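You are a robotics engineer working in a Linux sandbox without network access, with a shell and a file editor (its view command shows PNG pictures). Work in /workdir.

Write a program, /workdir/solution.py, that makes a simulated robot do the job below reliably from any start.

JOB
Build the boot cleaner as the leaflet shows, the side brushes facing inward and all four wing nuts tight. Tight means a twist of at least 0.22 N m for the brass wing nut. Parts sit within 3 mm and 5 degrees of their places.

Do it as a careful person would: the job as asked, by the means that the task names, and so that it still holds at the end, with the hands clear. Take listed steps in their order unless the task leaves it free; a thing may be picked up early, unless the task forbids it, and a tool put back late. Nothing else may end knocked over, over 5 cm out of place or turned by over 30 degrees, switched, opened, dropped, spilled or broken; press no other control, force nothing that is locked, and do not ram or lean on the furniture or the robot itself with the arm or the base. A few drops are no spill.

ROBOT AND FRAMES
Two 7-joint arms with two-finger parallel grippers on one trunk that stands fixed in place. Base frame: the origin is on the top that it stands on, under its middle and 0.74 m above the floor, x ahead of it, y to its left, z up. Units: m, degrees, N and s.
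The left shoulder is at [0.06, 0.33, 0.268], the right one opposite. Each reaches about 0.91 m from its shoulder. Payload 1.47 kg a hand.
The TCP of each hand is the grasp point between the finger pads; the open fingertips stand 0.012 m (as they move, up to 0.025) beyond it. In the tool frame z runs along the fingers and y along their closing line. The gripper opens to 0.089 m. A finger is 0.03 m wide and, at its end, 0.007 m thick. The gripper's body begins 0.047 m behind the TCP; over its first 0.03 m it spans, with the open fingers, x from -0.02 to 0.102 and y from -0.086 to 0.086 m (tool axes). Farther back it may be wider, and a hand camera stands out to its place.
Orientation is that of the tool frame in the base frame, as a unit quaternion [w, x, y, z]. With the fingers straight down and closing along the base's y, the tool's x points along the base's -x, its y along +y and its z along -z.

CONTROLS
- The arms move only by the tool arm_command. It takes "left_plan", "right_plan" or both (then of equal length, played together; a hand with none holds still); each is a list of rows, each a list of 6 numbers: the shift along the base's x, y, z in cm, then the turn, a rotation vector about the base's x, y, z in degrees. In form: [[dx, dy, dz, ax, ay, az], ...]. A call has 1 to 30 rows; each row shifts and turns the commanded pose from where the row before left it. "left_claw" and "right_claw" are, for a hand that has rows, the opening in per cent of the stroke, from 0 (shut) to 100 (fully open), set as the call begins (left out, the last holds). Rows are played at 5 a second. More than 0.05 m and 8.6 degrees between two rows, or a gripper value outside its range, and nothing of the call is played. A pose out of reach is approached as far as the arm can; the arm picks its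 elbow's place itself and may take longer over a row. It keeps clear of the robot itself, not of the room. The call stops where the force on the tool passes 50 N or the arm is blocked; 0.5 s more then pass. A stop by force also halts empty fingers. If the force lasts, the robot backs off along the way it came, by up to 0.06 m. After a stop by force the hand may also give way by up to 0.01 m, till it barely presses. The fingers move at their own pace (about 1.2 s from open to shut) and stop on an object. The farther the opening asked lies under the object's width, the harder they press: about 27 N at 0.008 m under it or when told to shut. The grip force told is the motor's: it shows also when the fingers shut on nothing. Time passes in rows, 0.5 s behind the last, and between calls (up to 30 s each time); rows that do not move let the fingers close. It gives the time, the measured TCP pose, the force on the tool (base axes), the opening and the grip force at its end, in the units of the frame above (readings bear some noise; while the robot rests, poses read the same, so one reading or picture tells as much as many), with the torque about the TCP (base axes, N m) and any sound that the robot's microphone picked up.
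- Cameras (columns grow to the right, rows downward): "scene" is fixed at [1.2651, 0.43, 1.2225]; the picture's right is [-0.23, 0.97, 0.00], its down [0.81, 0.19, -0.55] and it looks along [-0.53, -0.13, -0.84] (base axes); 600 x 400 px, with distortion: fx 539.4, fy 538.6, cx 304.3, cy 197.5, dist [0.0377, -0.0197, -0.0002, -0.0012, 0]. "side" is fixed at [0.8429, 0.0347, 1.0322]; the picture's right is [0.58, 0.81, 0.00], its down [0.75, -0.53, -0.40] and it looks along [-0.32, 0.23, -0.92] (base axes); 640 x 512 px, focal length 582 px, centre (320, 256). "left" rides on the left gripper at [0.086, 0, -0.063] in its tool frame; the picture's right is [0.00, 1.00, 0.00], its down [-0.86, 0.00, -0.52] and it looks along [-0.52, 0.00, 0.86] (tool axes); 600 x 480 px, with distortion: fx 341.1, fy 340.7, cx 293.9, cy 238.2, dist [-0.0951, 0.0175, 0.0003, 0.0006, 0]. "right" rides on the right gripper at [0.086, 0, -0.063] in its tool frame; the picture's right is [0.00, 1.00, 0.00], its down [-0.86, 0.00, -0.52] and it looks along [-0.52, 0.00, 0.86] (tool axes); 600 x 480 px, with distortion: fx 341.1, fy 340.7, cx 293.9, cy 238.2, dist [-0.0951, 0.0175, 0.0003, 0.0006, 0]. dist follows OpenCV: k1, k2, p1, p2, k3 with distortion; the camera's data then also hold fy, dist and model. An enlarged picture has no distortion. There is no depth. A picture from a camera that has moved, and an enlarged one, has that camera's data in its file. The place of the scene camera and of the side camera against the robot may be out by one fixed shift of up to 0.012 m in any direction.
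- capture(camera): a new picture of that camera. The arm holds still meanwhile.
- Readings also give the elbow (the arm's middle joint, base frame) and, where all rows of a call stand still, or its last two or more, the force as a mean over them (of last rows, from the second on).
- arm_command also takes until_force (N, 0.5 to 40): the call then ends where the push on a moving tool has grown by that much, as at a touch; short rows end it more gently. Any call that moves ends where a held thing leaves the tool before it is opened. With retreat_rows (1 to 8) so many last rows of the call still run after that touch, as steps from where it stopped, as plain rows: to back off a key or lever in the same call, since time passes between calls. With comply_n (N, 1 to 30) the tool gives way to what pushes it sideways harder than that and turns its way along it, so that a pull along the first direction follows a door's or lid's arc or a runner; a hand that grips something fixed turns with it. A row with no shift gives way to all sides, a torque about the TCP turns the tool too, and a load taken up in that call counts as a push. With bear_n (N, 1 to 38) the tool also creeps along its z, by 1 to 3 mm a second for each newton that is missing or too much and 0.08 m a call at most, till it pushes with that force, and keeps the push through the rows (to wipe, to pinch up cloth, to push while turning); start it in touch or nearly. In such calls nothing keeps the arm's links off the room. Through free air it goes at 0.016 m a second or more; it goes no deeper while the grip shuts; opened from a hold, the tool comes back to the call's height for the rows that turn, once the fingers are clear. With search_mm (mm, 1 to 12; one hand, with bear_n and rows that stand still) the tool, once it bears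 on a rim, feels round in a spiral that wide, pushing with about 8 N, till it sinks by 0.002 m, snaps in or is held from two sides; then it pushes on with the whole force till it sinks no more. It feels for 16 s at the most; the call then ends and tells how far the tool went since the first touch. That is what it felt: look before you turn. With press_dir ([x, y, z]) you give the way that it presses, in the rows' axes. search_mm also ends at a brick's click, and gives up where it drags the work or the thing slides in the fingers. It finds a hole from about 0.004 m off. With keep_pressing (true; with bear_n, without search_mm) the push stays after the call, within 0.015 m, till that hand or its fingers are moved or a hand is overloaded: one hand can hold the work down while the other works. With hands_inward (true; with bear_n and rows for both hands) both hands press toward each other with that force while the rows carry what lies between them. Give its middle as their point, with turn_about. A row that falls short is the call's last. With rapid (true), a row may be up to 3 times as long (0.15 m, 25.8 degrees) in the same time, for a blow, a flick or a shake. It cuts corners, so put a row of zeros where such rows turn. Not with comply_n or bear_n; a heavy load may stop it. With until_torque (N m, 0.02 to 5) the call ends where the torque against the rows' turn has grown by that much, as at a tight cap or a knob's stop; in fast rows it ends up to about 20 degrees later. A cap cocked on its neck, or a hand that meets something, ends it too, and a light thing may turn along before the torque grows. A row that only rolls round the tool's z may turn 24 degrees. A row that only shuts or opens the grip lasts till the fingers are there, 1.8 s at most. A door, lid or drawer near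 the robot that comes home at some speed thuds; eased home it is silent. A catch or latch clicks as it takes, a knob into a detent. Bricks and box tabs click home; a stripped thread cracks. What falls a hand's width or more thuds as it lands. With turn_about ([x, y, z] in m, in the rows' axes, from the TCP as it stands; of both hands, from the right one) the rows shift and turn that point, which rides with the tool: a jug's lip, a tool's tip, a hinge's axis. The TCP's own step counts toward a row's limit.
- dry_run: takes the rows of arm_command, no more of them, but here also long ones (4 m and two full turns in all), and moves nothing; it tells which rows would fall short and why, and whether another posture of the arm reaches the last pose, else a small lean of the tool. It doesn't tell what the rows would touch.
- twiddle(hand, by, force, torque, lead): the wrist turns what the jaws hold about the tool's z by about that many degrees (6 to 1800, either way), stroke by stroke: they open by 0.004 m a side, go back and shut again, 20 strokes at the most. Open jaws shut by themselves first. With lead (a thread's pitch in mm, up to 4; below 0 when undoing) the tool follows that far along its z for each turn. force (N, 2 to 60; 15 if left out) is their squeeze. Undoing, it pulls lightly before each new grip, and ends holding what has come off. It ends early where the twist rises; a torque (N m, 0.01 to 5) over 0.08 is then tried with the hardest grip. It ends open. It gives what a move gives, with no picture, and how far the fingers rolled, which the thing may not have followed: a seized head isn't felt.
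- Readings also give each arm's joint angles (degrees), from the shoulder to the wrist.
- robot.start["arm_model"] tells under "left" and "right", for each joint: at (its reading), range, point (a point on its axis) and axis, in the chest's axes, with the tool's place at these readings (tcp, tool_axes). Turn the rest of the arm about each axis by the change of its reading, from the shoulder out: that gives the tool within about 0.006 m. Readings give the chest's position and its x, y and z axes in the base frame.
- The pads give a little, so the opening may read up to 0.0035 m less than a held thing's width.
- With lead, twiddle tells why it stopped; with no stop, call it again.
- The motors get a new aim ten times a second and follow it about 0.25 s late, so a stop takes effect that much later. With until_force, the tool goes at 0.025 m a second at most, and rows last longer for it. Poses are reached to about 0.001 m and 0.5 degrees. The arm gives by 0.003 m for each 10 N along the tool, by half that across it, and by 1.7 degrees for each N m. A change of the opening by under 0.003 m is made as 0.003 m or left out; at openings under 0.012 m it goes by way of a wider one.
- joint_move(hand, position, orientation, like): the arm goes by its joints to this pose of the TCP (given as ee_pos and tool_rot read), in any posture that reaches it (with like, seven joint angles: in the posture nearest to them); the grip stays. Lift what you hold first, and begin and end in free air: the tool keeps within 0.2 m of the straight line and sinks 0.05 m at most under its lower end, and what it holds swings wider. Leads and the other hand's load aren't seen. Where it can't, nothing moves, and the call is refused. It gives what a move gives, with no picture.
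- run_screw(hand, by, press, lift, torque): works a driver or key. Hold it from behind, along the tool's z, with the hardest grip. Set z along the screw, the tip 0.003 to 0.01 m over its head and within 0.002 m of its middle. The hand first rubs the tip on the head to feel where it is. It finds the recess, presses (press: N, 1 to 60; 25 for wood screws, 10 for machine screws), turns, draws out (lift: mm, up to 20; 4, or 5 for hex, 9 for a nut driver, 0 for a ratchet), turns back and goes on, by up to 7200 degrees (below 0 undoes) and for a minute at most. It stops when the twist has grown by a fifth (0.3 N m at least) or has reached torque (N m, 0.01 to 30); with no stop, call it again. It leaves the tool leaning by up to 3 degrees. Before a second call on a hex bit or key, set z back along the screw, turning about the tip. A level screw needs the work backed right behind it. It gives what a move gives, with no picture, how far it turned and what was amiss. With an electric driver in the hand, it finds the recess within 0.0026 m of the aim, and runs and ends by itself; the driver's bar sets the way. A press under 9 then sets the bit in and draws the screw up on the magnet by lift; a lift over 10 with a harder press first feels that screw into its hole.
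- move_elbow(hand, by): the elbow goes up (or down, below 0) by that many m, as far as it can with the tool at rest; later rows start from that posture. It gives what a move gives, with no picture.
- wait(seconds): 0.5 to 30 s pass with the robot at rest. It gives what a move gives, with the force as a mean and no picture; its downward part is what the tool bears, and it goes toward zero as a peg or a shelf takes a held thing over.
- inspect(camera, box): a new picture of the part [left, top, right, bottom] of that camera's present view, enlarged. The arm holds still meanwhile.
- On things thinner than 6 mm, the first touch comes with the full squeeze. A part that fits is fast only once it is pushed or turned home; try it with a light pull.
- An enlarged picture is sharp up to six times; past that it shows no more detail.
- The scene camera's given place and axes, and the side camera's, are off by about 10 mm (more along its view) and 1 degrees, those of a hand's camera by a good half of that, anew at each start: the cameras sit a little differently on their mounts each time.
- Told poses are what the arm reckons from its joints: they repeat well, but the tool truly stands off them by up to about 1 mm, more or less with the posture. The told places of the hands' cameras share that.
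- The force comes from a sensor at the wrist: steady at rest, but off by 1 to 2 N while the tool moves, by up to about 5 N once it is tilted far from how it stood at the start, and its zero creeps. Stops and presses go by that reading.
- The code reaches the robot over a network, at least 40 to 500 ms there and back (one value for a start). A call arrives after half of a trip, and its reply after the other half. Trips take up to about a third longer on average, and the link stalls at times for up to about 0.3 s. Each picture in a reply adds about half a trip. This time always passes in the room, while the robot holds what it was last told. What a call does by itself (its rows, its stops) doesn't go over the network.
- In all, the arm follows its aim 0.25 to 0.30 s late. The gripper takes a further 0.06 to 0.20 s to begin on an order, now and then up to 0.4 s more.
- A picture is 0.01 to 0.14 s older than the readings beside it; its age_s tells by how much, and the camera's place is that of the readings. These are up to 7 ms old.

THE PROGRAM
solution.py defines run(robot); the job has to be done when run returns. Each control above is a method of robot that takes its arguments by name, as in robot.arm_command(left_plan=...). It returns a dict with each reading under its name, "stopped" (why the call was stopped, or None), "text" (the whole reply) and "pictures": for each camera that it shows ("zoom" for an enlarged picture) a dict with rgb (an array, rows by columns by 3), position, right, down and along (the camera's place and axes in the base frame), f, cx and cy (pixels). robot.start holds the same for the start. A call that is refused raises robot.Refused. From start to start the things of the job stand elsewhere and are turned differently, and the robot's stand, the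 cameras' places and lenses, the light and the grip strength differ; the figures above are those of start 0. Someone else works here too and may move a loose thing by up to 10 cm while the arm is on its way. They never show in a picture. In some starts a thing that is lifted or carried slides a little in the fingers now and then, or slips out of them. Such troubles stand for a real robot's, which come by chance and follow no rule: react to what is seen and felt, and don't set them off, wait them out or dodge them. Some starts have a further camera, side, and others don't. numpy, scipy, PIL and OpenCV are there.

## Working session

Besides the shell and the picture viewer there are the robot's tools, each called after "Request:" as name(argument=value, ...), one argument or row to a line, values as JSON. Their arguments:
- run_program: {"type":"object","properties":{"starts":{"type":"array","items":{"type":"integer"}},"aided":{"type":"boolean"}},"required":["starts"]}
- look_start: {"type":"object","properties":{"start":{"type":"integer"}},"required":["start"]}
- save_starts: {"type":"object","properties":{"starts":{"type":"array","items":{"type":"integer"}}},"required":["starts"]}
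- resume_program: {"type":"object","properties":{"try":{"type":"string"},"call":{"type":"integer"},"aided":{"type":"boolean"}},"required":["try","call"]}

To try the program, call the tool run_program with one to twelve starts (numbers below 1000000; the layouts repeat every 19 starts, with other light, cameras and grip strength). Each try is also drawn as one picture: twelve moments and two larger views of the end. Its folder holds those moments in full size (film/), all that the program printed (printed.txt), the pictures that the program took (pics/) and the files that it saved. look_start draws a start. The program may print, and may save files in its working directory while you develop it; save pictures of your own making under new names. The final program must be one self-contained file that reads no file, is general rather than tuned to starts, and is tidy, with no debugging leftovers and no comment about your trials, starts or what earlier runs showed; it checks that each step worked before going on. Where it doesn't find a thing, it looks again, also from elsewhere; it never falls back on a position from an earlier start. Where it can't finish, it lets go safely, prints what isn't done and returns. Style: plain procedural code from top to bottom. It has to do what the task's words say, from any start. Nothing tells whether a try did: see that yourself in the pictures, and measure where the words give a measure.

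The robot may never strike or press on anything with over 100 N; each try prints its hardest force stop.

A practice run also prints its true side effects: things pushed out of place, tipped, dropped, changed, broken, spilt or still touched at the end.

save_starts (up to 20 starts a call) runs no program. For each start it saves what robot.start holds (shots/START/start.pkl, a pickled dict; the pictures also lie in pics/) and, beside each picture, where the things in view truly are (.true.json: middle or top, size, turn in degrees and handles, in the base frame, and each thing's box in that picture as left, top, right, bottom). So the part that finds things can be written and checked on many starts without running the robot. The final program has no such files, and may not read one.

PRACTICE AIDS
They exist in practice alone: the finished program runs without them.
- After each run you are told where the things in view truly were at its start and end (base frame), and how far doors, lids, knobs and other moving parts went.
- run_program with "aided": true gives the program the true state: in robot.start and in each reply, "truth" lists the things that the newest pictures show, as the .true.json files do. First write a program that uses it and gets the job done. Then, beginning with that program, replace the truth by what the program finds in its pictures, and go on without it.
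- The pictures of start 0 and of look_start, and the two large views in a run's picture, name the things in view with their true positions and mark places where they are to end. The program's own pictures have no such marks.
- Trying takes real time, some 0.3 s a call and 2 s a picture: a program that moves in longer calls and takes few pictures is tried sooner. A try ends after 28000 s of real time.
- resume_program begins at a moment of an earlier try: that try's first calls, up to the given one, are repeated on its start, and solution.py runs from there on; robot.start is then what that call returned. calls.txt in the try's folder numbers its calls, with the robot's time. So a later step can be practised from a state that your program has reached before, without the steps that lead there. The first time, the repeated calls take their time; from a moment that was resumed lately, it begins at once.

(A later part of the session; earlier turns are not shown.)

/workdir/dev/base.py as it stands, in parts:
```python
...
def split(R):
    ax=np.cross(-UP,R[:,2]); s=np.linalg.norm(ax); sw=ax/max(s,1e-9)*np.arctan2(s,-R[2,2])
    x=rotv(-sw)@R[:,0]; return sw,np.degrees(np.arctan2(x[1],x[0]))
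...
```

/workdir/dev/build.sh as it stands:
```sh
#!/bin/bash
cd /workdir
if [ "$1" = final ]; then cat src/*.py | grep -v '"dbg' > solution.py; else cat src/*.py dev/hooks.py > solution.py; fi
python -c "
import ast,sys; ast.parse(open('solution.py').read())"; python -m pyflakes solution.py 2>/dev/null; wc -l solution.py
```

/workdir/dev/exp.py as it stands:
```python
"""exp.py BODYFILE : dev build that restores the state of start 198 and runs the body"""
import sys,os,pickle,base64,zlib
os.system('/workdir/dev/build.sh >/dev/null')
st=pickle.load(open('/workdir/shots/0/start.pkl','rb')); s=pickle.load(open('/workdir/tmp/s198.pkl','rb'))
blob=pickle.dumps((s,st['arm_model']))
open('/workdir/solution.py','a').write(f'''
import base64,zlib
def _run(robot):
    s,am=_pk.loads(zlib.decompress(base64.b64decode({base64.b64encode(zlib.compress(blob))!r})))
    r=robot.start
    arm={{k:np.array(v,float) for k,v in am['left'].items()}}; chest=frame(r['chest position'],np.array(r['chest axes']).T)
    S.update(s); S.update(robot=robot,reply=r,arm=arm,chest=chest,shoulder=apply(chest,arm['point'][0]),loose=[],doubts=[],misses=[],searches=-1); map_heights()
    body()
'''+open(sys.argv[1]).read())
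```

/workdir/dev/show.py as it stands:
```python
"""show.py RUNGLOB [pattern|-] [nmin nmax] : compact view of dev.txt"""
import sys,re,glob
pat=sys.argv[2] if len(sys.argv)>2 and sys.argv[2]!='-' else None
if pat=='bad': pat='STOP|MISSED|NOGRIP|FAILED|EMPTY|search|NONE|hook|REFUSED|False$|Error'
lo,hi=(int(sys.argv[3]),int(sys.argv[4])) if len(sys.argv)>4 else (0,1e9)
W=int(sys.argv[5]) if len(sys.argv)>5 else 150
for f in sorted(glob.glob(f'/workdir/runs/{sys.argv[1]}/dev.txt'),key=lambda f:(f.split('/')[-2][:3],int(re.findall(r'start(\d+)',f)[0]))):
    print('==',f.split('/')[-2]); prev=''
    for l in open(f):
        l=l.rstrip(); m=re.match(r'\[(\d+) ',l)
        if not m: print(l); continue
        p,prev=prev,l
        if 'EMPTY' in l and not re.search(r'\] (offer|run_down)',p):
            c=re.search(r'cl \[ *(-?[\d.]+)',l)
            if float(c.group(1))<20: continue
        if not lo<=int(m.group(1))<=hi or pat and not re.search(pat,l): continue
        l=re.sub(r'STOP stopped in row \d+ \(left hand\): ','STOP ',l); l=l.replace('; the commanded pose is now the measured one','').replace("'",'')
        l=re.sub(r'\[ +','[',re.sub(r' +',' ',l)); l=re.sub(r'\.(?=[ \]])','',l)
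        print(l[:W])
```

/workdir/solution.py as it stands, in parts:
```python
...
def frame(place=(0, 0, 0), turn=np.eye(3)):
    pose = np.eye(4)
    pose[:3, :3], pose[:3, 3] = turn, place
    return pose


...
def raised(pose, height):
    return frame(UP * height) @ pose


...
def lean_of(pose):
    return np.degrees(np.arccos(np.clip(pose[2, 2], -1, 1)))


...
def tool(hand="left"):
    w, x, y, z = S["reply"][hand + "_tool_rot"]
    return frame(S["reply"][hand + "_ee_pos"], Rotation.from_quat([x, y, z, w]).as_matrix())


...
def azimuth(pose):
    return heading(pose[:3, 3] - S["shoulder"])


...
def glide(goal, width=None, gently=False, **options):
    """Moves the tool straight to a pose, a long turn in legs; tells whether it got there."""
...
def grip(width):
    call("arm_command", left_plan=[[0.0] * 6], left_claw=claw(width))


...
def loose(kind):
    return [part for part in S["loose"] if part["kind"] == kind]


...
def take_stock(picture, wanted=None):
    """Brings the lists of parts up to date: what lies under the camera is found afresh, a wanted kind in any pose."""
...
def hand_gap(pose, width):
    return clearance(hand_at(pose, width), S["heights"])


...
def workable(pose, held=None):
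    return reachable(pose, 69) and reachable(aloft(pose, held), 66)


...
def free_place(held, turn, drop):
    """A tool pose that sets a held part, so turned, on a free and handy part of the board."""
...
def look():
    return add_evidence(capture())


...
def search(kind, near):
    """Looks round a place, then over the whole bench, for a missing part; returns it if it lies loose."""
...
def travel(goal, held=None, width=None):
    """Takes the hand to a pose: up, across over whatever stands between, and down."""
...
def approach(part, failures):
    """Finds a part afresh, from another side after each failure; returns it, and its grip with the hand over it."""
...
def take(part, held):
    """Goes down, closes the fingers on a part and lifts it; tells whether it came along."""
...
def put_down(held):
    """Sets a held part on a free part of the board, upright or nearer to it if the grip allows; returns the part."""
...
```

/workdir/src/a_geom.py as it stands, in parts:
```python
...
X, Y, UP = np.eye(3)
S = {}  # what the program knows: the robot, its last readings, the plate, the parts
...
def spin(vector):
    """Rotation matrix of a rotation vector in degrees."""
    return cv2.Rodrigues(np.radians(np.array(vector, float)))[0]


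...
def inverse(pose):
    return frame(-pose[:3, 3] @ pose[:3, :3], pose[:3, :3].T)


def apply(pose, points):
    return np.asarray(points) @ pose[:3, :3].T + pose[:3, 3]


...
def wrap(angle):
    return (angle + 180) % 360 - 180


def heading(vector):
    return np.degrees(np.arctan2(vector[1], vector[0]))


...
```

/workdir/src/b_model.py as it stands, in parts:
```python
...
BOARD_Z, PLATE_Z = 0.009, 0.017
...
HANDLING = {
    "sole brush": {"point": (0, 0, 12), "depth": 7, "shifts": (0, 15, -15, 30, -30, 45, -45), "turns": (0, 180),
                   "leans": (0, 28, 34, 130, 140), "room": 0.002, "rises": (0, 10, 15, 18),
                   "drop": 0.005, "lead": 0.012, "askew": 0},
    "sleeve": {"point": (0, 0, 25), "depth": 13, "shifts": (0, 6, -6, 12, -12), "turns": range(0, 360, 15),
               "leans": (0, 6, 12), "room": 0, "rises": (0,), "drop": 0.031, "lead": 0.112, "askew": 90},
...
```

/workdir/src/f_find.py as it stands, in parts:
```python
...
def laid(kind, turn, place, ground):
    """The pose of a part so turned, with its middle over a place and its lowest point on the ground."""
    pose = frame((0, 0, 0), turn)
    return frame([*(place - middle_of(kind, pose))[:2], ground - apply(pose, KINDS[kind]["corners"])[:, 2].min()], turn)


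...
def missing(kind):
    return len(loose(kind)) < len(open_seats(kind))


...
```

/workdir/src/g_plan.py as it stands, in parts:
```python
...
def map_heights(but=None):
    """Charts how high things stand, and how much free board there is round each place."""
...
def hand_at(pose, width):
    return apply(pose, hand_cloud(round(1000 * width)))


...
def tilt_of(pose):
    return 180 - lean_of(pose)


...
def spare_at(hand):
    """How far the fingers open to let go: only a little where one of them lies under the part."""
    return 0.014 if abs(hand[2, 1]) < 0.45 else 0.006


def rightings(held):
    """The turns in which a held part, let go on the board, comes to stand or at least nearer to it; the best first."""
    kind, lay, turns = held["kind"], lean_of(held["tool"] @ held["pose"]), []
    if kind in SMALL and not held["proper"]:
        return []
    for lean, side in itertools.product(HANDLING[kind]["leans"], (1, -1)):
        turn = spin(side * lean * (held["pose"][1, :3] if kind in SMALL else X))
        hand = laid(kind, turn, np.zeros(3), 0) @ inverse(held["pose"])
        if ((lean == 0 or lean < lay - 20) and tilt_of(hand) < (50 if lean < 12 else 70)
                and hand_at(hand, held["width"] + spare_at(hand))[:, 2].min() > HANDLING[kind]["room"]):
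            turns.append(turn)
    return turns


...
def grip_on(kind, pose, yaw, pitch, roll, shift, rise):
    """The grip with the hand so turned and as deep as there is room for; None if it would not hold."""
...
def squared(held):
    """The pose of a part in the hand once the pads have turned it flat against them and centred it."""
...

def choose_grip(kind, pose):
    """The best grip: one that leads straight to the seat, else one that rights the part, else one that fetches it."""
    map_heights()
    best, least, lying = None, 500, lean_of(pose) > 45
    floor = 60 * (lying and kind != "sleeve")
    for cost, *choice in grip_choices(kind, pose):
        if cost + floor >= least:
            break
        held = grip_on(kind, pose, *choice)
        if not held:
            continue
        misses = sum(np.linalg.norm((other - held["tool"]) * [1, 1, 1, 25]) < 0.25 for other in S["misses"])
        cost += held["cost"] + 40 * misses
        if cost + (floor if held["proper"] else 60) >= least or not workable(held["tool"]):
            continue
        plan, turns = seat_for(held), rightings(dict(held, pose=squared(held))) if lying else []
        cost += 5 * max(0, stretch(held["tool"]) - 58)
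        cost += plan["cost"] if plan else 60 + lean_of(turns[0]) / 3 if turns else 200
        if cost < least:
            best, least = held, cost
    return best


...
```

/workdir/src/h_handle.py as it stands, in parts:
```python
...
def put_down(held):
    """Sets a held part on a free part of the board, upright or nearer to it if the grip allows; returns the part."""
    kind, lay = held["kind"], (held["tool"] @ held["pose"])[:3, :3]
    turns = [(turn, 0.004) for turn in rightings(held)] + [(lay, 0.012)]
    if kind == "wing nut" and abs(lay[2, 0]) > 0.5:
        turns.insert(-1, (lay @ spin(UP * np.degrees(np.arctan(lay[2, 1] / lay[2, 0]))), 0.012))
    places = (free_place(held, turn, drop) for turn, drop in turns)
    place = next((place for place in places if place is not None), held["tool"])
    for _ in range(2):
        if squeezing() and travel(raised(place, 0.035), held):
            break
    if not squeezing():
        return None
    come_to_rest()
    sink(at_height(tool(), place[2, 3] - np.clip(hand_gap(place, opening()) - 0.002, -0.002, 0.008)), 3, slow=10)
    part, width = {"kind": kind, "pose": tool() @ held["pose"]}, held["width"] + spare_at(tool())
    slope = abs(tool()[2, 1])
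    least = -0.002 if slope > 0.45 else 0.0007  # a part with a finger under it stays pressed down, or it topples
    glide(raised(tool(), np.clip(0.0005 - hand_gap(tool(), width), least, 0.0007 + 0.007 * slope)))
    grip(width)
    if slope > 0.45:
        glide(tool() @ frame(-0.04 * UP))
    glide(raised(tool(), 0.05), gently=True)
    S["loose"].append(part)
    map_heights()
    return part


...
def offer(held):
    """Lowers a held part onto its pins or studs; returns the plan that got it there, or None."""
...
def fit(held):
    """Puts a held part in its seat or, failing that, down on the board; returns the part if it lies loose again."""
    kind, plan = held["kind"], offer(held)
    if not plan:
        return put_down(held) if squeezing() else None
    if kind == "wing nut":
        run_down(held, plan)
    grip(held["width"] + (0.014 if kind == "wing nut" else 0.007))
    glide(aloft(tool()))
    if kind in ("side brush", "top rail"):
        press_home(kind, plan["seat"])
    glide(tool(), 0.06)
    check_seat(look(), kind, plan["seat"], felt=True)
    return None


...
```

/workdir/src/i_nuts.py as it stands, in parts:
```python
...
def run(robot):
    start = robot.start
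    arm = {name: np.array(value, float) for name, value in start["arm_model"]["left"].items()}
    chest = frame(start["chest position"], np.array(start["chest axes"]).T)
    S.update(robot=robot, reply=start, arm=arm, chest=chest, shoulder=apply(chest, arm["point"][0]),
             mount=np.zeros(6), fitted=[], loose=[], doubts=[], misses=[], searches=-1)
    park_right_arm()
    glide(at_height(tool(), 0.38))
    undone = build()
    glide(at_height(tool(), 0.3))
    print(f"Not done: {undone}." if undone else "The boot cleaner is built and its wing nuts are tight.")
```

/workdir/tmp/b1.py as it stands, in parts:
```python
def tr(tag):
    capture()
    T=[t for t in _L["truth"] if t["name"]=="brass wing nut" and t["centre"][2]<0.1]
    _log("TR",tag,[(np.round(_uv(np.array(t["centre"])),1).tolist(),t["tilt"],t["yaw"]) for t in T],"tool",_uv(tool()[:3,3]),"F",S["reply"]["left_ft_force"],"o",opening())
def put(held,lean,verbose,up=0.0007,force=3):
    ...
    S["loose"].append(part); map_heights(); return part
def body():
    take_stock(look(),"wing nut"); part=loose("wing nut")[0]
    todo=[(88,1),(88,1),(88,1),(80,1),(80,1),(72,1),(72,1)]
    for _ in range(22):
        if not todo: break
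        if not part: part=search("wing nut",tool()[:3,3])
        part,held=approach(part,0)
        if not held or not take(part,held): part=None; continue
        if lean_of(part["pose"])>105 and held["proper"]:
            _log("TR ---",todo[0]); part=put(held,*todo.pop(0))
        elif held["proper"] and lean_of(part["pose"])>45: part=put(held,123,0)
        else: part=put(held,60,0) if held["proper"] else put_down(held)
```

```bash
cd /workdir && cp -r src tmp/src_bak10 && python - <<'E'
p='/workdir/src/g_plan.py'; s=open(p).read()
old='''        hand = laid(kind, turn, np.zeros(3), 0) @ inverse(held["pose"])
        if ((lean == 0 or lean < lay - 20) and tilt_of(hand) < (50 if lean < 12 else 70)
                and hand_at(hand, held["width"] + spare_at(hand))[:, 2].min() > HANDLING[kind]["room"]):
'''
new='''        hand = laid(kind, turn, np.zeros(3), 0) @ inverse(held["pose"])
        rolls_over = kind == "wing nut" and lean > 80  # unless it is set right down on its side
        room = 0.004 if rolls_over else HANDLING[kind]["room"]
        if ((lean == 0 or lean < lay - 20) and tilt_of(hand) < (50 if lean < 12 else 70)
                and hand_at(hand, held["width"] + spare_at(hand))[:, 2].min() > room):
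'''
assert old in s; open(p,'w').write(s.replace(old,new))
E
cat >> tmp/t198.py <<'E'
print('--- gaps')
pose=laid('wing nut',spin(UP*(-75+90))@spin([0,123,0]),apply(S['plate'],[-.2,-.11,0]),BOARD_Z); S['loose']=[{'kind':'wing nut','pose':pose}]; map_heights()
al=heading(pose[:3,1])+90
for yaw in (al,al+180):
  for pitch in (0,15,-15):
    for sh in (0,4,-4,7,-7,10,-10):
        h=grip_on('wing nut',pose,yaw,pitch,0,sh/1000,0)
        if not h or not h['proper']: continue
        h['pose']=squared(h); out=[]
        for side in (1,-1):
            hand=laid('wing nut',spin(side*88*h['pose'][1,:3]),np.zeros(3),0)@inverse(h['pose'])
            if tilt_of(hand)<70: out.append((round(tilt_of(hand)),round(1e3*hand_at(hand,h['width'])[:,2].min(),1),round(1e3*hand_at(hand,h['width']+.014)[:,2].min(),1)))
        print(round(wrap(yaw-heading(pose[:3,2]))),pitch,sh,'cost',round(h['cost']),out)
E
python tmp/t198.py | cut -c1-190
```

```text
0.41829953 [-3.5 -4.4 -3.5 -0.1 -0.3  0.2] [0.5 0.3 0. ] 44.99384186906138
[(118, 50, 99, 0)]
1415 [-211.  -95.    0.] lean 123 axis vs az -150 reach 0.445 -> pitch 0 yaw -148 proper True at [-22.1   0.   12. ] rightings [(88, [-220.0, -101.0, 23.0])]
1444 [-220. -101.    1.] lean 90 axis vs az -32 reach 0.431 -> pitch 0 yaw -31 proper True at [-18.   0.  17.] rightings [(22, [-233.0, -100.0, 19.0])]
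1463 -
1468 [-173.  -78.    0.] lean 123 axis vs az 69 reach 0.431 -> pitch -15 yaw -98 proper False at [12.8  3.5 12.2] rightings []
1501 [-198.  -99.    0.] lean 123 axis vs az 43 reach 0.437 -> pitch 0 yaw 41 proper True at [-22.1  -0.   12. ] rightings [(88, [-200.0, -100.0, 23.0])]
1526 [-200. -100.    0.] lean 123 axis vs az -19 reach 0.436 -> pitch 0 yaw -18 proper True at [-22.1   0.   12. ] rightings [(88, [-200.0, -120.0, 23.0])]
1552 [-193. -103.    0.] lean 123 axis vs az 40 reach 0.443 -> pitch 30 yaw 38 proper True at [-20.4   0.    7.4] rightings [(88, [-209.0, -100.0, 22.0])]
1578 [-193. -103.    0.] lean 123 axis vs az 40 reach 0.443 -> pitch 30 yaw 39 proper True at [-20.4  -0.    7.4] rightings [(88, [-209.0, -100.0, 22.0])]
1604 [-199. -100.    0.] lean 123 axis vs az -21 reach 0.437 -> pitch 0 yaw -20 proper True at [-22.1   0.   12. ] rightings [(88, [-200.0, -120.0, 23.0])]
1631 [-193. -103.    0.] lean 123 axis vs az 41 reach 0.443 -> pitch 0 yaw 39 proper True at [-22.1  -0.   12. ] rightings [(88, [-200.0, -100.0, 23.0])]
1657 [-200. -101.    0.] lean 123 axis vs az -20 reach 0.438 -> pitch 0 yaw -19 proper True at [-22.1   0.   12. ] rightings [(88, [-200.0, -120.0, 23.0])]
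1684 [-199. -100.    0.] lean 123 axis vs az -20 reach 0.437 -> pitch 0 yaw -19 proper True at [-22.1   0.   12. ] rightings [(88, [-200.0, -120.0, 23.0])]
1714 [-193. -103.    0.] lean 123 axis vs az 39 reach 0.443 -> pitch 30 yaw 38 proper True at [-20.4  -0.    7.4] rightings [(88, [-209.0, -100.0, 22.0])]
1741 [-193. -103.    0.] lean 123 axis vs az 40 reach 0.443 -> pitch 30 yaw 39 proper True at [-20.4   0.    7.4] rightings [(88, [-209.0, -100.0, 22.0])]
1766 [-199.  -99.    0.] lean 123 axis vs az -21 reach 0.437 -> pitch 0 yaw -20 proper True at [-22.1   0.   12. ] rightings [(88, [-200.0, -120.0, 23.0])]
1791 [-200. -101.    0.] lean 123 axis vs az -20 reach 0.437 -> pitch 0 yaw -19 proper True at [-22.1  -0.   12. ] rightings [(88, [-200.0, -120.0, 23.0])]
1817 [-192. -104.    0.] lean 123 axis vs az 40 reach 0.445 -> pitch 30 yaw 39 proper True at [-20.4   0.    7.4] rightings [(88, [-209.0, -100.0, 22.0])]
1839 [-193. -103.    0.] lean 123 axis vs az 39 reach 0.444 -> pitch 30 yaw 38 proper True at [-20.4   0.    7.4] rightings [(88, [-209.0, -100.0, 22.0])]
1858 -
1863 [-189. -104.    0.] lean 123 axis vs az 30 reach 0.444 -> pitch 0 yaw 44 proper False at [-8.6 -3.8 12.1] rightings []
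1892 [-198.  -99.    0.] lean 123 axis vs az 15 reach 0.436 -> pitch 0 yaw 30 proper False at [-8.6 -3.8 12. ] rightings []
1920 [-201.  -96.    1.] lean 90 axis vs az 19 reach 0.431 -> pitch 0 yaw 18 proper True at [-14.   0.  17.] rightings [(22, [-214.0, -100.0, 15.0])]
1949 [-202. -100.    3.] lean 0 axis vs az 26 reach 0.444 -> pitch 0 yaw -106 proper True at [-0.   0.  32.8] rightings [(0, [-200.0, -100.0, 25.0]), (0, [-200.0, -100.0, 25.0])]
--- gaps
-180 0 0 cost 18 [(35, np.float64(-3.5), np.float64(-3.5))]
-180 0 4 cost 18 [(35, np.float64(-5.8), np.float64(-5.8))]
-180 0 -4 cost 18 [(35, np.float64(-1.2), np.float64(-1.2))]
-180 0 7 cost 18 [(35, np.float64(-7.5), np.float64(-7.5))]
-180 0 -7 cost 18 [(35, np.float64(0.5), np.float64(0.5))]
-180 0 10 cost 18 [(35, np.float64(-9.3), np.float64(-9.3))]
-180 0 -10 cost 18 [(35, np.float64(2.2), np.float64(2.2))]
-180 15 10 cost 48 [(20, np.float64(-1.9), np.float64(-0.1))]
-180 -15 0 cost 108 [(50, np.float64(-31.2), np.float64(-31.2))]
-180 -15 4 cost 108 [(50, np.float64(-33.5), np.float64(-33.5))]
-180 -15 -4 cost 48 [(50, np.float64(-28.9), np.float64(-28.9))]
-180 -15 7 cost 174 [(50, np.float64(-35.2), np.float64(-35.2))]
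-180 -15 -7 cost 48 [(50, np.float64(-27.1), np.float64(-27.1))]
-180 -15 10 cost 174 [(50, np.float64(-36.9), np.float64(-36.9))]
-180 -15 -10 cost 18 [(50, np.float64(-25.4), np.float64(-25.4))]
0 0 0 cost 18 [(35, np.float64(-1.3), np.float64(0.3))]
0 0 4 cost 18 [(35, np.float64(1.0), np.float64(2.5))]
0 0 -4 cost 18 [(35, np.float64(-3.6), np.float64(-2.0))]
0 0 7 cost 18 [(35, np.float64(2.7), np.float64(4.3))]
0 0 -7 cost 18 [(35, np.float64(-5.3), np.float64(-3.8))]
0 0 10 cost 18 [(35, np.float64(4.4), np.float64(6.0))]
0 0 -10 cost 18 [(35, np.float64(-7.1), np.float64(-5.5))]
0 15 0 cost 108 [(50, np.float64(0.5), np.float64(1.7))]
0 15 4 cost 48 [(50, np.float64(2.9), np.float64(4.1))]
0 15 -4 cost 108 [(50, np.float64(-1.8), np.float64(-0.6))]
0 15 7 cost 48 [(50, np.float64(4.6), np.float64(5.8))]
0 15 -7 cost 174 [(50, np.float64(-3.6), np.float64(-2.5))]
0 15 10 cost 18 [(50, np.float64(6.3), np.float64(7.6))]
0 15 -10 cost 174 [(50, np.float64(-5.3), np.float64(-4.2))]
0 -15 -10 cost 48 [(20, np.float64(-1.9), np.float64(-0.1))]
```

```bash
cd /workdir && python - <<'E'
s=open('tmp/b1.py').read()
s=s[:s.index('def body')]+'''def body():
    take_stock(look(),"wing nut"); part=loose("wing nut")[0]; n=0
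    for _ in range(40):
        if n>=14: break
        if not part: part=search("wing nut",tool()[:3,3])
        if not part: continue
        part,held=approach(part,0)
        if not held or not take(part,held): part=None; continue
        if lean_of(part["pose"])>105 and held["proper"]:
            n+=1; part=put_down(held); tr("RESULT")
        elif held["proper"] and lean_of(part["pose"])>45:
            turn=min([spin(side*112*held["pose"][1,:3]) for side in (1,-1)],key=lambda t:tilt_of(laid("wing nut",t,np.zeros(3),0)@inverse(held["pose"])))
            spot=apply(S["plate"],[[-.2,-.11,0],[-.26,-.1,0],[.22,-.1,0],[-.3,-.12,0]][n%4])
            goal=laid("wing nut",spin(UP*(azimuth(frame(spot))+[0,50,-60,120,-130][n%5]-heading(turn[:,2])))@turn,spot,BOARD_Z)@inverse(held["pose"])
            goal=raised(goal,max(0,0.002-hand_gap(goal,held["width"])))
            if not workable(goal,held): goal=raised(free_place(held,(held["tool"]@held["pose"])[:3,:3],0.012),0.006)
            travel(goal,held); part={"kind":"wing nut","pose":tool()@held["pose"]}; grip(0.055); glide(raised(tool(),0.05)); S["loose"].append(part); map_heights()
        else: part=put(held,60,0) if held["proper"] else put_down(held)
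'''
open('tmp/b2.py','w').write(s)
E
python dev/exp.py tmp/b2.py; python -c "import ast;ast.parse(open('/workdir/solution.py').read())"
```

```text
(no output)
```

Request:
resume_program(
  try="051_start198",
  call=1506,
  aided=true,
)

```text
start 198: the program ran to its end; ended at 2640 s after 259 calls; force stops 0; side effects: none; picture: runs/053_start198/film.png
truly, at the start (base frame, m): sole brush middle [0.385, 0.223, 0.03], turned 45.0 degrees; sole brush middle [0.342, 0.179, 0.03], turned 45.0 degrees; sole brush middle [0.654, 0.491, 0.03], turned 45.0 degrees; sole brush middle [0.698, 0.535, 0.03], turned 45.0 degrees; side brush middle [0.291, 0.128, 0.029], turned 45.0 degrees; top rail middle [0.243, 0.08, 0.021], turned 45.0 degrees; side brush middle [0.675, 0.637, 0.029], turned -136.0 degrees; top rail middle [0.797, 0.634, 0.021], turned 45.0 degrees; spacer sleeve middle [0.682, 0.31, 0.034], turned 109.0 degrees; spacer sleeve middle [0.397, 0.08, 0.034], turned 27.0 degrees; spacer sleeve middle [0.744, 0.372, 0.034], turned -29.0 degrees; spacer sleeve middle [0.796, 0.488, 0.034], turned -49.0 degrees; brass wing nut middle [0.377, -0.012, 0.017], turned 2.0 degrees; brass wing nut middle [0.753, 0.313, 0.017], turned -17.0 degrees; brass wing nut middle [0.714, 0.258, 0.017], turned -58.0 degrees; brass wing nut middle [0.826, 0.37, 0.017], turned 105.0 degrees
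truly, at the end (base frame, m): sole brush middle [0.513, 0.33, 0.038], turned 45.0 degrees; sole brush middle [0.478, 0.294, 0.038], turned 45.0 degrees; sole brush middle [0.549, 0.365, 0.038], turned 45.0 degrees; sole brush middle [0.584, 0.4, 0.038], turned 45.0 degrees; side brush middle [0.458, 0.273, 0.087], turned 45.0 degrees; top rail middle [0.448, 0.263, 0.111], turned 45.0 degrees; side brush middle [0.604, 0.421, 0.087], turned -135.0 degrees; top rail middle [0.614, 0.431, 0.111], turned 45.0 degrees; spacer sleeve middle [0.65, 0.394, 0.042], turned 141.0 degrees; spacer sleeve middle [0.483, 0.228, 0.042], turned 14.0 degrees; spacer sleeve middle [0.578, 0.465, 0.042], turned -5.0 degrees; brass wing nut middle [0.412, 0.299, 0.126], turned 171.0 degrees; brass wing nut middle [0.482, 0.228, 0.126], turned -14.0 degrees; brass wing nut middle [0.649, 0.395, 0.126], turned 1.0 degrees; brass wing nut middle [0.452, 0.09, 0.017], turned -121.0 degrees; leaflet middle [0.349, 0.531, 0.133], turned 41.0 degrees
calls 259 time 2640.0 cpu 38
```

```bash
cd /workdir && python dev/show.py '053_*' 'TR|take|STOP|put_down|sink|Error|search|NOGRIP' 0 99999 150 | head -80; cat runs/053_start198/printed.txt | tail -12
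```

```text
== 053_start198
[16 2384] take ok wing nut [-193 -103 0] lean 123 -> pitch 0 roll 0 yaw 38 w 40.4 proper True at [-21.9 0 12.7] F 25.5
[23 2396] touch [sink, put_down, body] [-199.5 -100.6 23.4] F [1.5, 0.5, 0.2] M -0.03
[24 2396] sink 3 left 1.2 at [-199.6 -100.6 23.4]
[27 2401] put_down wing nut [-200 -101 1] lean 88 tilt 35
[28 2401] TR RESULT [([-200.4, -100.6, 0.6], 90, -75.0)] tool [-200.2 -100.5 73.1] F [0.9, 0.8, -0.5] o 0.0544
[44 2422] take ok wing nut [-199 -100 1] lean 90 -> pitch -0 roll 0 yaw 42 w 40.4 proper True at [-17.4 0 16.9] F 18.2
[65 2456] take ok wing nut [-254 -103 0] lean 123 -> pitch 0 roll -0 yaw 47 w 40.4 proper True at [-22.4 -0 12.8] F 26.0
[71 2467] sink 3 left 1.9 at [-239.6 -121.1 24.1]
[74 2471] put_down wing nut [-240 -121 1] lean 88 tilt 35
[75 2471] TR RESULT [([-240.0, -120.4, 0.6], 90, -90.0)] tool [-240 -120.2 73.3] F [0.8, 0.5, -0.3] o 0.0544
[91 2492] take ok wing nut [-240 -120 1] lean 90 -> pitch -0 roll -0 yaw 32 w 40.4 proper True at [-17.9 -0 17.2] F 23.3
[115 2525] STOP the held thing left the tool [glide, take, body] [-232.7 -141.2 47.2] F [0.9, 0.6, -0.3] M -0.01
[117 2527] take MISSED wing nut [-236 -128 0] lean 123 -> pitch 0 roll 0 yaw -0 w 40.4 proper True at [-21.9 -0 12.1] F 0.1
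[122 2532] search wing nut near [-233 -140 72] -> None missing False
[127 2536] search wing nut near [-247 -82 174] -> None missing False
[131 2540] search wing nut near [-261 -23 174] -> None missing False
[135 2543] search wing nut near [-275 36 173] -> None missing False
[139 2547] search wing nut near [-289 94 174] -> None missing False
[143 2550] search wing nut near [-304 152 173] -> None missing False
[147 2553] search wing nut near [-304 153 174] -> None missing False
[151 2556] search wing nut near [-304 152 174] -> None missing False
[155 2559] search wing nut near [-304 153 173] -> None missing False
[159 2562] search wing nut near [-304 152 174] -> None missing False
[163 2565] search wing nut near [-304 152 174] -> None missing False
[167 2568] search wing nut near [-304 152 174] -> None missing False
[171 2571] search wing nut near [-304 152 173] -> None missing False
[175 2575] search wing nut near [-304 152 173] -> None missing False
[179 2578] search wing nut near [-304 152 175] -> None missing False
[183 2581] search wing nut near [-304 152 174] -> None missing False
[187 2584] search wing nut near [-304 152 174] -> None missing False
[191 2587] search wing nut near [-304 152 174] -> None missing False
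[195 2590] search wing nut near [-304 152 174] -> None missing False
[199 2593] search wing nut near [-304 152 173] -> None missing False
[203 2596] search wing nut near [-304 152 173] -> None missing False
[207 2599] search wing nut near [-304 152 173] -> None missing False
[211 2602] search wing nut near [-304 152 173] -> None missing False
[215 2606] search wing nut near [-305 152 173] -> None missing False
[219 2609] search wing nut near [-305 152 173] -> None missing False
[223 2612] search wing nut near [-304 152 173] -> None missing False
[227 2615] search wing nut near [-305 152 173] -> None missing False
[231 2618] search wing nut near [-304 152 173] -> None missing False
[235 2621] search wing nut near [-305 152 174] -> None missing False
[239 2624] search wing nut near [-305 152 173] -> None missing False
[243 2628] search wing nut near [-304 152 174] -> None missing False
[247 2631] search wing nut near [-304 152 173] -> None missing False
[251 2634] search wing nut near [-304 152 173] -> None missing False
[255 2637] search wing nut near [-304 152 174] -> None missing False
[259 2640] search wing nut near [-304 152 174] -> None missing False
calls 259 time 2640.0 cpu 38
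```

```bash
cd /workdir && python - <<'E'
s=open('tmp/b2.py').read()
s=s.replace('''        if not part: part=search("wing nut",tool()[:3,3])
''','''        if not part and missing("wing nut"): part=search("wing nut",tool()[:3,3])
        part=part or next(iter(loose("wing nut")),None)
''').replace("range(40)","range(48)").replace("n>=14","n>=16")
open('tmp/b2.py','w').write(s)
E
python dev/exp.py tmp/b2.py
```

```text
(no output)
```

Request:
resume_program(
  try="051_start198",
  call=1506,
  aided=true,
)

```text
start 198: the program ran to its end; ended at 3684 s after 875 calls; force stops 0; side effects: none; picture: runs/054_start198/film.png
truly, at the start (base frame, m): sole brush middle [0.385, 0.223, 0.03], turned 45.0 degrees; sole brush middle [0.342, 0.179, 0.03], turned 45.0 degrees; sole brush middle [0.654, 0.491, 0.03], turned 45.0 degrees; sole brush middle [0.698, 0.535, 0.03], turned 45.0 degrees; side brush middle [0.291, 0.128, 0.029], turned 45.0 degrees; top rail middle [0.243, 0.08, 0.021], turned 45.0 degrees; side brush middle [0.675, 0.637, 0.029], turned -136.0 degrees; top rail middle [0.797, 0.634, 0.021], turned 45.0 degrees; spacer sleeve middle [0.682, 0.31, 0.034], turned 109.0 degrees; spacer sleeve middle [0.397, 0.08, 0.034], turned 27.0 degrees; spacer sleeve middle [0.744, 0.372, 0.034], turned -29.0 degrees; spacer sleeve middle [0.796, 0.488, 0.034], turned -49.0 degrees; brass wing nut middle [0.377, -0.012, 0.017], turned 2.0 degrees; brass wing nut middle [0.753, 0.313, 0.017], turned -17.0 degrees; brass wing nut middle [0.714, 0.258, 0.017], turned -58.0 degrees; brass wing nut middle [0.826, 0.37, 0.017], turned 105.0 degrees
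truly, at the end (base frame, m): sole brush middle [0.513, 0.33, 0.038], turned 45.0 degrees; sole brush middle [0.478, 0.294, 0.038], turned 45.0 degrees; sole brush middle [0.549, 0.365, 0.038], turned 45.0 degrees; sole brush middle [0.584, 0.4, 0.038], turned 45.0 degrees; side brush middle [0.458, 0.273, 0.087], turned 45.0 degrees; top rail middle [0.448, 0.263, 0.111], turned 45.0 degrees; side brush middle [0.604, 0.421, 0.087], turned -135.0 degrees; top rail middle [0.614, 0.431, 0.111], turned 45.0 degrees; spacer sleeve middle [0.65, 0.394, 0.042], turned 141.0 degrees; spacer sleeve middle [0.483, 0.228, 0.042], turned 14.0 degrees; spacer sleeve middle [0.578, 0.465, 0.042], turned -5.0 degrees; brass wing nut middle [0.412, 0.299, 0.126], turned 171.0 degrees; brass wing nut middle [0.482, 0.228, 0.126], turned -14.0 degrees; brass wing nut middle [0.649, 0.395, 0.126], turned 1.0 degrees; brass wing nut middle [0.402, 0.049, 0.017], turned -164.0 degrees; boot cleaner kit board middle [0.555, 0.322, 0.008], turned 45.0 degrees
calls 875 time 3683.8 cpu 169
```

```bash
cd /workdir && python dev/show.py '054_*' 'TR|take.*lean 1[0-9][0-9]|MISSED|STOP|Error|search|NOGRIP|lean 88' 0 99999 135 | head -80; cat runs/054_start198/printed.txt | tail -12
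```

```text
== 054_start198
[16 2384] take ok wing nut [-193 -103 0] lean 123 -> pitch 0 roll -0 yaw 38 w 40.4 proper True at [-21.8 -0 12.1] F 25.9
[26 2399] put_down wing nut [-200 -100 1] lean 88 tilt 35
[27 2399] TR RESULT [([-200.4, -100.6, 0.6], 90, -75.0)] tool [-200 -100 72.8] F [1.1, 1.0, -0.6] o 0.0544
[65 2453] STOP the held thing left the tool [glide, travel, body] [-252.8 -104.1 90.3] F [0.7, 0.4, -0.3] M 0.0
[71 2459] approach NOGRIP wing nut [-259 -101 73] lean 90 -> None
[93 2491] TR below place -1.7694060470646658 gap -0.9707791495528577
[96 2494] TR open [([-205.3, -136.7, -0.4], 123, 25.0)] tool [-204.7 -137.9 18 ] F [0.6, 0.4, -1.0] o 0.054
[116 2526] take ok wing nut [-204 -136 0] lean 123 -> pitch -0 roll -0 yaw -36 w 40.4 proper True at [-22.3 -0 12.7] F 26.2
[128 2544] put_down wing nut [-200 -121 1] lean 88 tilt 35
[129 2544] TR RESULT [([-199.6, -121.1, 0.6], 90, 105.0)] tool [-200 -120.2 72.8] F [1.0, 0.3, -0.1] o 0.0544
[170 2603] take ok wing nut [-197 -129 0] lean 123 -> pitch -0 roll 0 yaw -5 w 40.4 proper True at [-22.3 0 11.5] F 24.7
[181 2618] TR RESULT [([-200.4, -120.4, -0.4], 123, 58.0)] tool [-196.5 -132.7 69 ] F [1.0, 0.3, -0.5] o 0.0544
[198 2642] take ok wing nut [-199 -120 0] lean 123 -> pitch 0 roll 0 yaw -5 w 40.4 proper True at [-22.8 0 11.7] F 25.8
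[208 2659] put_down wing nut [-200 -120 1] lean 88 tilt 35
[209 2659] TR RESULT [([-200.4, -120.4, 0.6], 90, 106.0)] tool [-199.3 -120.4 73.7] F [1.3, 0.5, -0.6] o 0.0544
[255 2729] take ok wing nut [-206 -108 0] lean 123 -> pitch 0 roll 0 yaw -128 w 40.4 proper True at [-22.5 -0 11.6] F 25.6
[269 2751] put_down wing nut [-220 -100 0] lean 88 tilt 35
[270 2751] TR RESULT [([-220.9, -99.9, 0.6], 90, 29.0)] tool [-220 -100.9 73.3] F [1.4, 0.4, -0.6] o 0.0544
[306 2804] take ok wing nut [-259 -107 0] lean 123 -> pitch -0 roll 0 yaw -3 w 40.4 proper True at [-21.8 0 11.4] F 25.1
[316 2818] TR RESULT [([-259.8, -121.9, -0.4], 123, 53.0)] tool [-258.2 -132.8 67.9] F [0.9, 0.3, -0.4] o 0.0544
[330 2841] take ok wing nut [-259 -121 0] lean 123 -> pitch -0 roll -0 yaw -3 w 40.4 proper True at [-22 0 11.3] F 24.9
[340 2855] TR RESULT [([-260.5, -121.2, -0.4], 123, 53.0)] tool [-258.1 -133.1 69.3] F [1.1, 0.6, -0.7] o 0.0544
[354 2877] STOP the held thing left the tool [glide, take, body] [-257.7 -133.4 64.7] F [0.9, 0.5, -0.6] M 0.0
[356 2879] take MISSED wing nut [-259 -121 0] lean 123 -> pitch 0 roll -0 yaw -3 w 40.4 proper True at [-22 -0 12.2] F 0.1
[370 2905] take ok wing nut [-259 -122 0] lean 123 -> pitch -30 roll 0 yaw -3 w 40.4 proper True at [-5.6 0 22.5] F 23.2
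[380 2921] put_down wing nut [-260 -121 0] lean 88 tilt 5
[381 2921] TR RESULT [([-259.8, -120.4, 0.6], 90, 60.0)] tool [-262.2 -113.3 73.6] F [1.1, 0.9, -0.6] o 0.0544
[419 2983] take ok wing nut [-181 -83 0] lean 123 -> pitch -0 roll 0 yaw -45 w 39.6 proper False at [2.4 -2.3 11.8] F 25.2
[449 3029] take ok wing nut [-201 -101 0] lean 123 -> pitch -0 roll -0 yaw -11 w 40.4 proper True at [-22.2 0 11.6] F 25.7
[460 3044] TR RESULT [([-200.4, -120.4, -0.4], 123, 69.0)] tool [-195 -132 68.2] F [1.2, 0.6, -1.3] o 0.0544
[477 3071] take ok wing nut [-199 -120 0] lean 123 -> pitch 0 roll -0 yaw 5 w 40.4 proper True at [-22 0 12] F 25.5
[487 3088] put_down wing nut [-200 -120 1] lean 88 tilt 35
[488 3088] TR RESULT [([-200.4, -120.4, 0.6], 90, 106.0)] tool [-199.2 -119.7 73.3] F [1.4, 0.6, -0.7] o 0.0544
[529 3148] take ok wing nut [-197 -129 0] lean 123 -> pitch 0 roll 0 yaw -4 w 40.4 proper True at [-22.5 0 12.2] F 25.1
[538 3163] put_down wing nut [-200 -120 1] lean 88 tilt 35
[539 3163] TR RESULT [([-200.4, -120.4, 0.6], 90, 107.0)] tool [-199.6 -120.7 73.2] F [1.4, 0.4, -0.4] o 0.0544
[576 3220] take ok wing nut [-295 -123 0] lean 123 -> pitch 0 roll 0 yaw 46 w 40.4 proper True at [-22.6 0 12.1] F 25.0
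[585 3234] put_down wing nut [-280 -120 1] lean 88 tilt 35
[586 3234] TR RESULT [([-280.3, -119.7, 0.6], 90, 91.0)] tool [-279.5 -119.3 73.6] F [0.8, 0.4, -0.9] o 0.0544
[629 3298] take ok wing nut [-204 -115 0] lean 123 -> pitch -0 roll 0 yaw -61 w 40.4 proper True at [-22.5 0 12.2] F 25.4
[642 3320] put_down wing nut [-220 -120 0] lean 88 tilt 35
[643 3320] TR RESULT [([-219.4, -121.2, 0.6], 90, 105.0)] tool [-219.4 -120.7 73.8] F [0.9, 0.8, 0.1] o 0.0544
[710 3429] take ok wing nut [-255 -95 0] lean 123 -> pitch 0 roll -0 yaw 113 w 40.4 proper True at [-22.2 0 11.8] F 25.8
[720 3445] put_down wing nut [-239 -100 2] lean 88 tilt 35
[721 3445] TR RESULT [([-240.7, -99.9, 0.6], 90, 90.0)] tool [-239 -100.5 73 ] F [1.5, 0.6, -0.3] o 0.0544
[764 3513] take MISSED wing nut [251 -92 2] lean 90 -> pitch 15 roll 0 yaw 32 w 38.4 proper True at [-22.8 -0.3 13.6] F 0.0
[768 3516] search wing nut near [259 -93 75] -> wing nut [255 -97 1] lean 90 missing False
[811 3589] take ok wing nut [220 -101 0] lean 123 -> pitch 0 roll 0 yaw -131 w 40.4 proper True at [-25.6 0 12 ] F 25.7
[825 3611] put_down wing nut [220 40 0] lean 88 tilt 35
[826 3611] TR RESULT [([220.4, 38.7, 0.6], 90, -120.0)] tool [220.9 37.4 75.5] F [1.1, 0.9, -0.3] o 0.0544
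[864 3668] take ok wing nut [-299 -127 0] lean 123 -> pitch 0 roll -0 yaw -3 w 40.4 proper True at [-21.9 -0 11.9] F 25.7
[874 3684] put_down wing nut [-300 -120 1] lean 88 tilt 35
[875 3684] TR RESULT [([-301.5, -119.7, 0.6], 90, -164.0)] tool [-300.5 -119.5 73 ] F [1.1, 1.0, -1.0] o 0.0544
calls 875 time 3683.8 cpu 169
```

```bash
cd /workdir && python - <<'E'
def rep(p,old,new):
    s=open(p).read(); assert s.count(old)==1,(p,old,s.count(old)); open(p,'w').write(s.replace(old,new))
g='/workdir/src/g_plan.py'; h='/workdir/src/h_handle.py'; i='/workdir/src/i_nuts.py'
rep(g,'def rightings(held):','def rightings(held, leeway=0.0):')
rep(g,'[:, 2].min() > room):','[:, 2].min() > room - leeway):')
rep(g,'''        misses = sum(np.linalg.norm((other - held["tool"]) * [1, 1, 1, 25]) < 0.25 for other in S["misses"])
        cost += held["cost"] + 40 * misses
''','''        cost += held["cost"] + 40 * count_alike(S["misses"], held) + 15 * count_alike(S["detours"], held)
''')
rep(g,'''def choose_grip(kind, pose):
''','''def count_alike(tools, held):
    return sum(np.linalg.norm((other - held["tool"]) * [1, 1, 1, 25]) < 0.25 for other in tools)


def choose_grip(kind, pose):
''')
rep(h,'for turn in rightings(held)] + [(lay, 0.012)]','for turn in rightings(held) or rightings(held, 0.0015)] + [(lay, 0.012)]')
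rep(h,'''    kind, plan = held["kind"], offer(held)
    if not plan:
''','''    kind, plan = held["kind"], offer(held)
    S["detours"] = [] if plan else S["detours"] + [held["tool"]]
    if not plan:
''')
rep(i,'misses=[], searches=-1)','misses=[], detours=[], searches=-1)')
for f in ('dev/exp.py','dev/resume.py','dev/rl.py'):
    s=open(f).read(); open(f,'w').write(s.replace('misses=[],','misses=[],detours=[],'))
E
diff -r tmp/src_bak10 src; awk 'length>120' src/*.py; python dev/exp.py tmp/b2.py
python - <<'E'
from PIL import Image, ImageDraw
import glob,os
fs=sorted(glob.glob('/workdir/runs/051_start202/pics/*_left.png'), key=lambda f:int(os.path.basename(f).split('_')[0]))
print(len(fs)); fs=fs[8:]
for k in range(0,len(fs),80):
    sub=fs[k:k+80]; W,H=190,152
    im=Image.new('RGB',(W*10,H*8))
    for i,f in enumerate(sub):
        t=Image.open(f).convert('RGB').resize((W,H)); ImageDraw.Draw(t).text((4,4),os.path.basename(f).split('_')[0],fill=(255,0,0)); im.paste(t,((i%10)*W,(i//10)*H))
    im.save(f'/workdir/tmp/m202_{k//80}.png')
E
ls tmp/m202*
```

```text
diff -r tmp/src_bak10/g_plan.py src/g_plan.py
175c175
< def rightings(held):
---
> def rightings(held, leeway=0.0):
182a183,184
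>         rolls_over = kind == "wing nut" and lean > 80  # unless it is set right down on its side
>         room = 0.004 if rolls_over else HANDLING[kind]["room"]
184c186
<                 and hand_at(hand, held["width"] + spare_at(hand))[:, 2].min() > HANDLING[kind]["room"]):
---
>                 and hand_at(hand, held["width"] + spare_at(hand))[:, 2].min() > room - leeway):
281a284,287
> def count_alike(tools, held):
>     return sum(np.linalg.norm((other - held["tool"]) * [1, 1, 1, 25]) < 0.25 for other in tools)
> 
> 
293,294c299
<         misses = sum(np.linalg.norm((other - held["tool"]) * [1, 1, 1, 25]) < 0.25 for other in S["misses"])
<         cost += held["cost"] + 40 * misses
---
>         cost += held["cost"] + 40 * count_alike(S["misses"], held) + 15 * count_alike(S["detours"], held)
diff -r tmp/src_bak10/h_handle.py src/h_handle.py
208c208
<     turns = [(turn, 0.004) for turn in rightings(held)] + [(lay, 0.012)]
---
>     turns = [(turn, 0.004) for turn in rightings(held) or rightings(held, 0.0015)] + [(lay, 0.012)]
280a281
>     S["detours"] = [] if plan else S["detours"] + [held["tool"]]
diff -r tmp/src_bak10/i_nuts.py src/i_nuts.py
90c90
<              mount=np.zeros(6), fitted=[], loose=[], doubts=[], misses=[], searches=-1)
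---
>              mount=np.zeros(6), fitted=[], loose=[], doubts=[], misses=[], detours=[], searches=-1)
128
tmp/m202_0.png
tmp/m202_1.png
```

Request:
resume_program(
  try="051_start198",
  call=1506,
  aided=true,
)

```text
start 198: the program ran to its end; ended at 3668 s after 890 calls; force stops 0; side effects: none; picture: runs/055_start198/film.png
truly, at the start (base frame, m): sole brush middle [0.385, 0.223, 0.03], turned 45.0 degrees; sole brush middle [0.342, 0.179, 0.03], turned 45.0 degrees; sole brush middle [0.654, 0.491, 0.03], turned 45.0 degrees; sole brush middle [0.698, 0.535, 0.03], turned 45.0 degrees; side brush middle [0.291, 0.128, 0.029], turned 45.0 degrees; top rail middle [0.243, 0.08, 0.021], turned 45.0 degrees; side brush middle [0.675, 0.637, 0.029], turned -136.0 degrees; top rail middle [0.797, 0.634, 0.021], turned 45.0 degrees; spacer sleeve middle [0.682, 0.31, 0.034], turned 109.0 degrees; spacer sleeve middle [0.397, 0.08, 0.034], turned 27.0 degrees; spacer sleeve middle [0.744, 0.372, 0.034], turned -29.0 degrees; spacer sleeve middle [0.796, 0.488, 0.034], turned -49.0 degrees; brass wing nut middle [0.377, -0.012, 0.017], turned 2.0 degrees; brass wing nut middle [0.753, 0.313, 0.017], turned -17.0 degrees; brass wing nut middle [0.714, 0.258, 0.017], turned -58.0 degrees; brass wing nut middle [0.826, 0.37, 0.017], turned 105.0 degrees
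truly, at the end (base frame, m): sole brush middle [0.513, 0.33, 0.038], turned 45.0 degrees; sole brush middle [0.478, 0.294, 0.038], turned 45.0 degrees; sole brush middle [0.549, 0.365, 0.038], turned 45.0 degrees; sole brush middle [0.584, 0.4, 0.038], turned 45.0 degrees; side brush middle [0.458, 0.273, 0.087], turned 45.0 degrees; top rail middle [0.448, 0.263, 0.111], turned 45.0 degrees; side brush middle [0.604, 0.421, 0.087], turned -135.0 degrees; top rail middle [0.615, 0.431, 0.111], turned 45.0 degrees; spacer sleeve middle [0.65, 0.394, 0.042], turned 141.0 degrees; spacer sleeve middle [0.483, 0.228, 0.042], turned 14.0 degrees; spacer sleeve middle [0.578, 0.465, 0.042], turned -5.0 degrees; brass wing nut middle [0.412, 0.299, 0.126], turned 171.0 degrees; brass wing nut middle [0.482, 0.228, 0.126], turned -14.0 degrees; brass wing nut middle [0.649, 0.395, 0.126], turned 1.0 degrees; brass wing nut middle [0.403, 0.049, 0.017], turned -165.0 degrees; boot cleaner kit board middle [0.555, 0.322, 0.008], turned 45.0 degrees
calls 890 time 3668.3 cpu 141
```

```bash
cd /workdir && python dev/show.py '055_*' 'TR R|MISSED|STOP|Error|search|NOGRIP|lean 123 tilt' 0 99999 135 | head -60; cat runs/055_start198/printed.txt | tail -5
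```

```text
== 055_start198
[27 2397] TR RESULT [([-199.6, -101.3, 0.6], 90, -74.0)] tool [-199.7 -100.3 72.7] F [0.8, 0.7, -0.6] o 0.0544
[75 2468] TR RESULT [([-240.7, -99.9, 0.6], 90, -89.0)] tool [-239.7 -99.9 73.5] F [1.1, 0.8, -0.5] o 0.0544
[113 2523] STOP the held thing left the tool [glide, travel, put_down] [-236.1 -121 93.5] F [0.6, 0.6, -0.7] M -0.03
[114 2523] TR RESULT [([-233.6, -114.1, -0.4], 123, -111.0)] tool [-236.1 -121 93.5] F [0.6, 0.6, -0.7] o 0.0316
[118 2526] search wing nut near [-236 -121 93] -> wing nut [-233 -114 0] lean 123 missing False
[142 2563] TR RESULT [([-219.4, -121.2, 0.6], 90, -75.0)] tool [-220.4 -119.9 73.5] F [1.1, 0.3, -0.3] o 0.0544
[202 2651] TR RESULT [([-221.6, -100.6, 0.6], 90, -150.0)] tool [-220.4 -100.9 73.8] F [1.1, 0.4, -0.4] o 0.0544
[248 2717] TR RESULT [([-260.5, -119.7, 0.6], 90, -89.0)] tool [-259.8 -120.1 72.7] F [1.6, 0.8, -0.5] o 0.0544
[297 2786] TR RESULT [([-260.5, -119.7, 0.6], 90, -90.0)] tool [-259.7 -119.4 72.5] F [1.1, 0.5, -0.5] o 0.0544
[312 2805] STOP the held thing left the tool [glide, take, body] [-254 -124.6 61.2] F [1.4, 0.6, -0.6] M -0.01
[314 2807] take MISSED wing nut [-260 -120 1] lean 90 -> pitch 0 roll 0 yaw 35 w 40.4 proper True at [-18.3 -0 16.9] F 0.1
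[368 2891] STOP the held thing left the tool [glide, take, body] [-315.8 -135.2 52.6] F [1.1, 0.5, -0.6] M -0.01
[370 2893] take MISSED wing nut [-309 -124 0] lean 123 -> pitch 0 roll 0 yaw -35 w 40.4 proper True at [-21.9 -0 12.1] F 0.0
[421 2966] TR RESULT [([-321.3, -119.7, 0.6], 90, 16.0)] tool [-319.9 -120.5 73.1] F [0.8, 1.0, -0.6] o 0.0544
[436 2986] STOP the held thing left the tool [glide, travel, body] [-322.8 -126 144.7] F [1.1, 0.8, -0.7] M 0.0
[470 3039] TR RESULT [([-300.1, -119.7, 0.6], 90, -165.0)] tool [-300.2 -120 74.8] F [0.8, 0.9, -0.7] o 0.0544
[527 3126] TR RESULT [([-281.0, -120.5, 0.6], 90, -91.0)] tool [-280.1 -119.9 72.8] F [1.2, 0.8, -0.3] o 0.0544
[577 3198] TR RESULT [([-280.3, -121.2, 0.6], 90, -90.0)] tool [-279.5 -120.1 74 ] F [0.9, 0.6, -0.6] o 0.0544
[624 3268] TR RESULT [([-281.0, -120.5, 0.6], 90, -90.0)] tool [-279.2 -119.4 72.4] F [1.1, 0.8, -0.4] o 0.0544
[679 3347] TR RESULT [([-220.2, -120.4, 0.6], 90, -75.0)] tool [-219 -119.6 73 ] F [1.2, 0.5, -0.5] o 0.0544
[736 3437] TR RESULT [([-241.4, -100.6, 0.6], 90, -164.0)] tool [-240.6 -100.7 72.9] F [1.1, 1.0, -0.6] o 0.0544
[843 3600] TR RESULT [([-220.2, -120.4, 0.6], 90, -75.0)] tool [-219.9 -119.6 73 ] F [1.3, 0.8, -0.6] o 0.0544
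[890 3668] TR RESULT [([-300.8, -120.5, 0.6], 90, -165.0)] tool [-300.1 -120.2 72.8] F [1.4, 1.2, -0.7] o 0.0544
calls 890 time 3668.3 cpu 141
```

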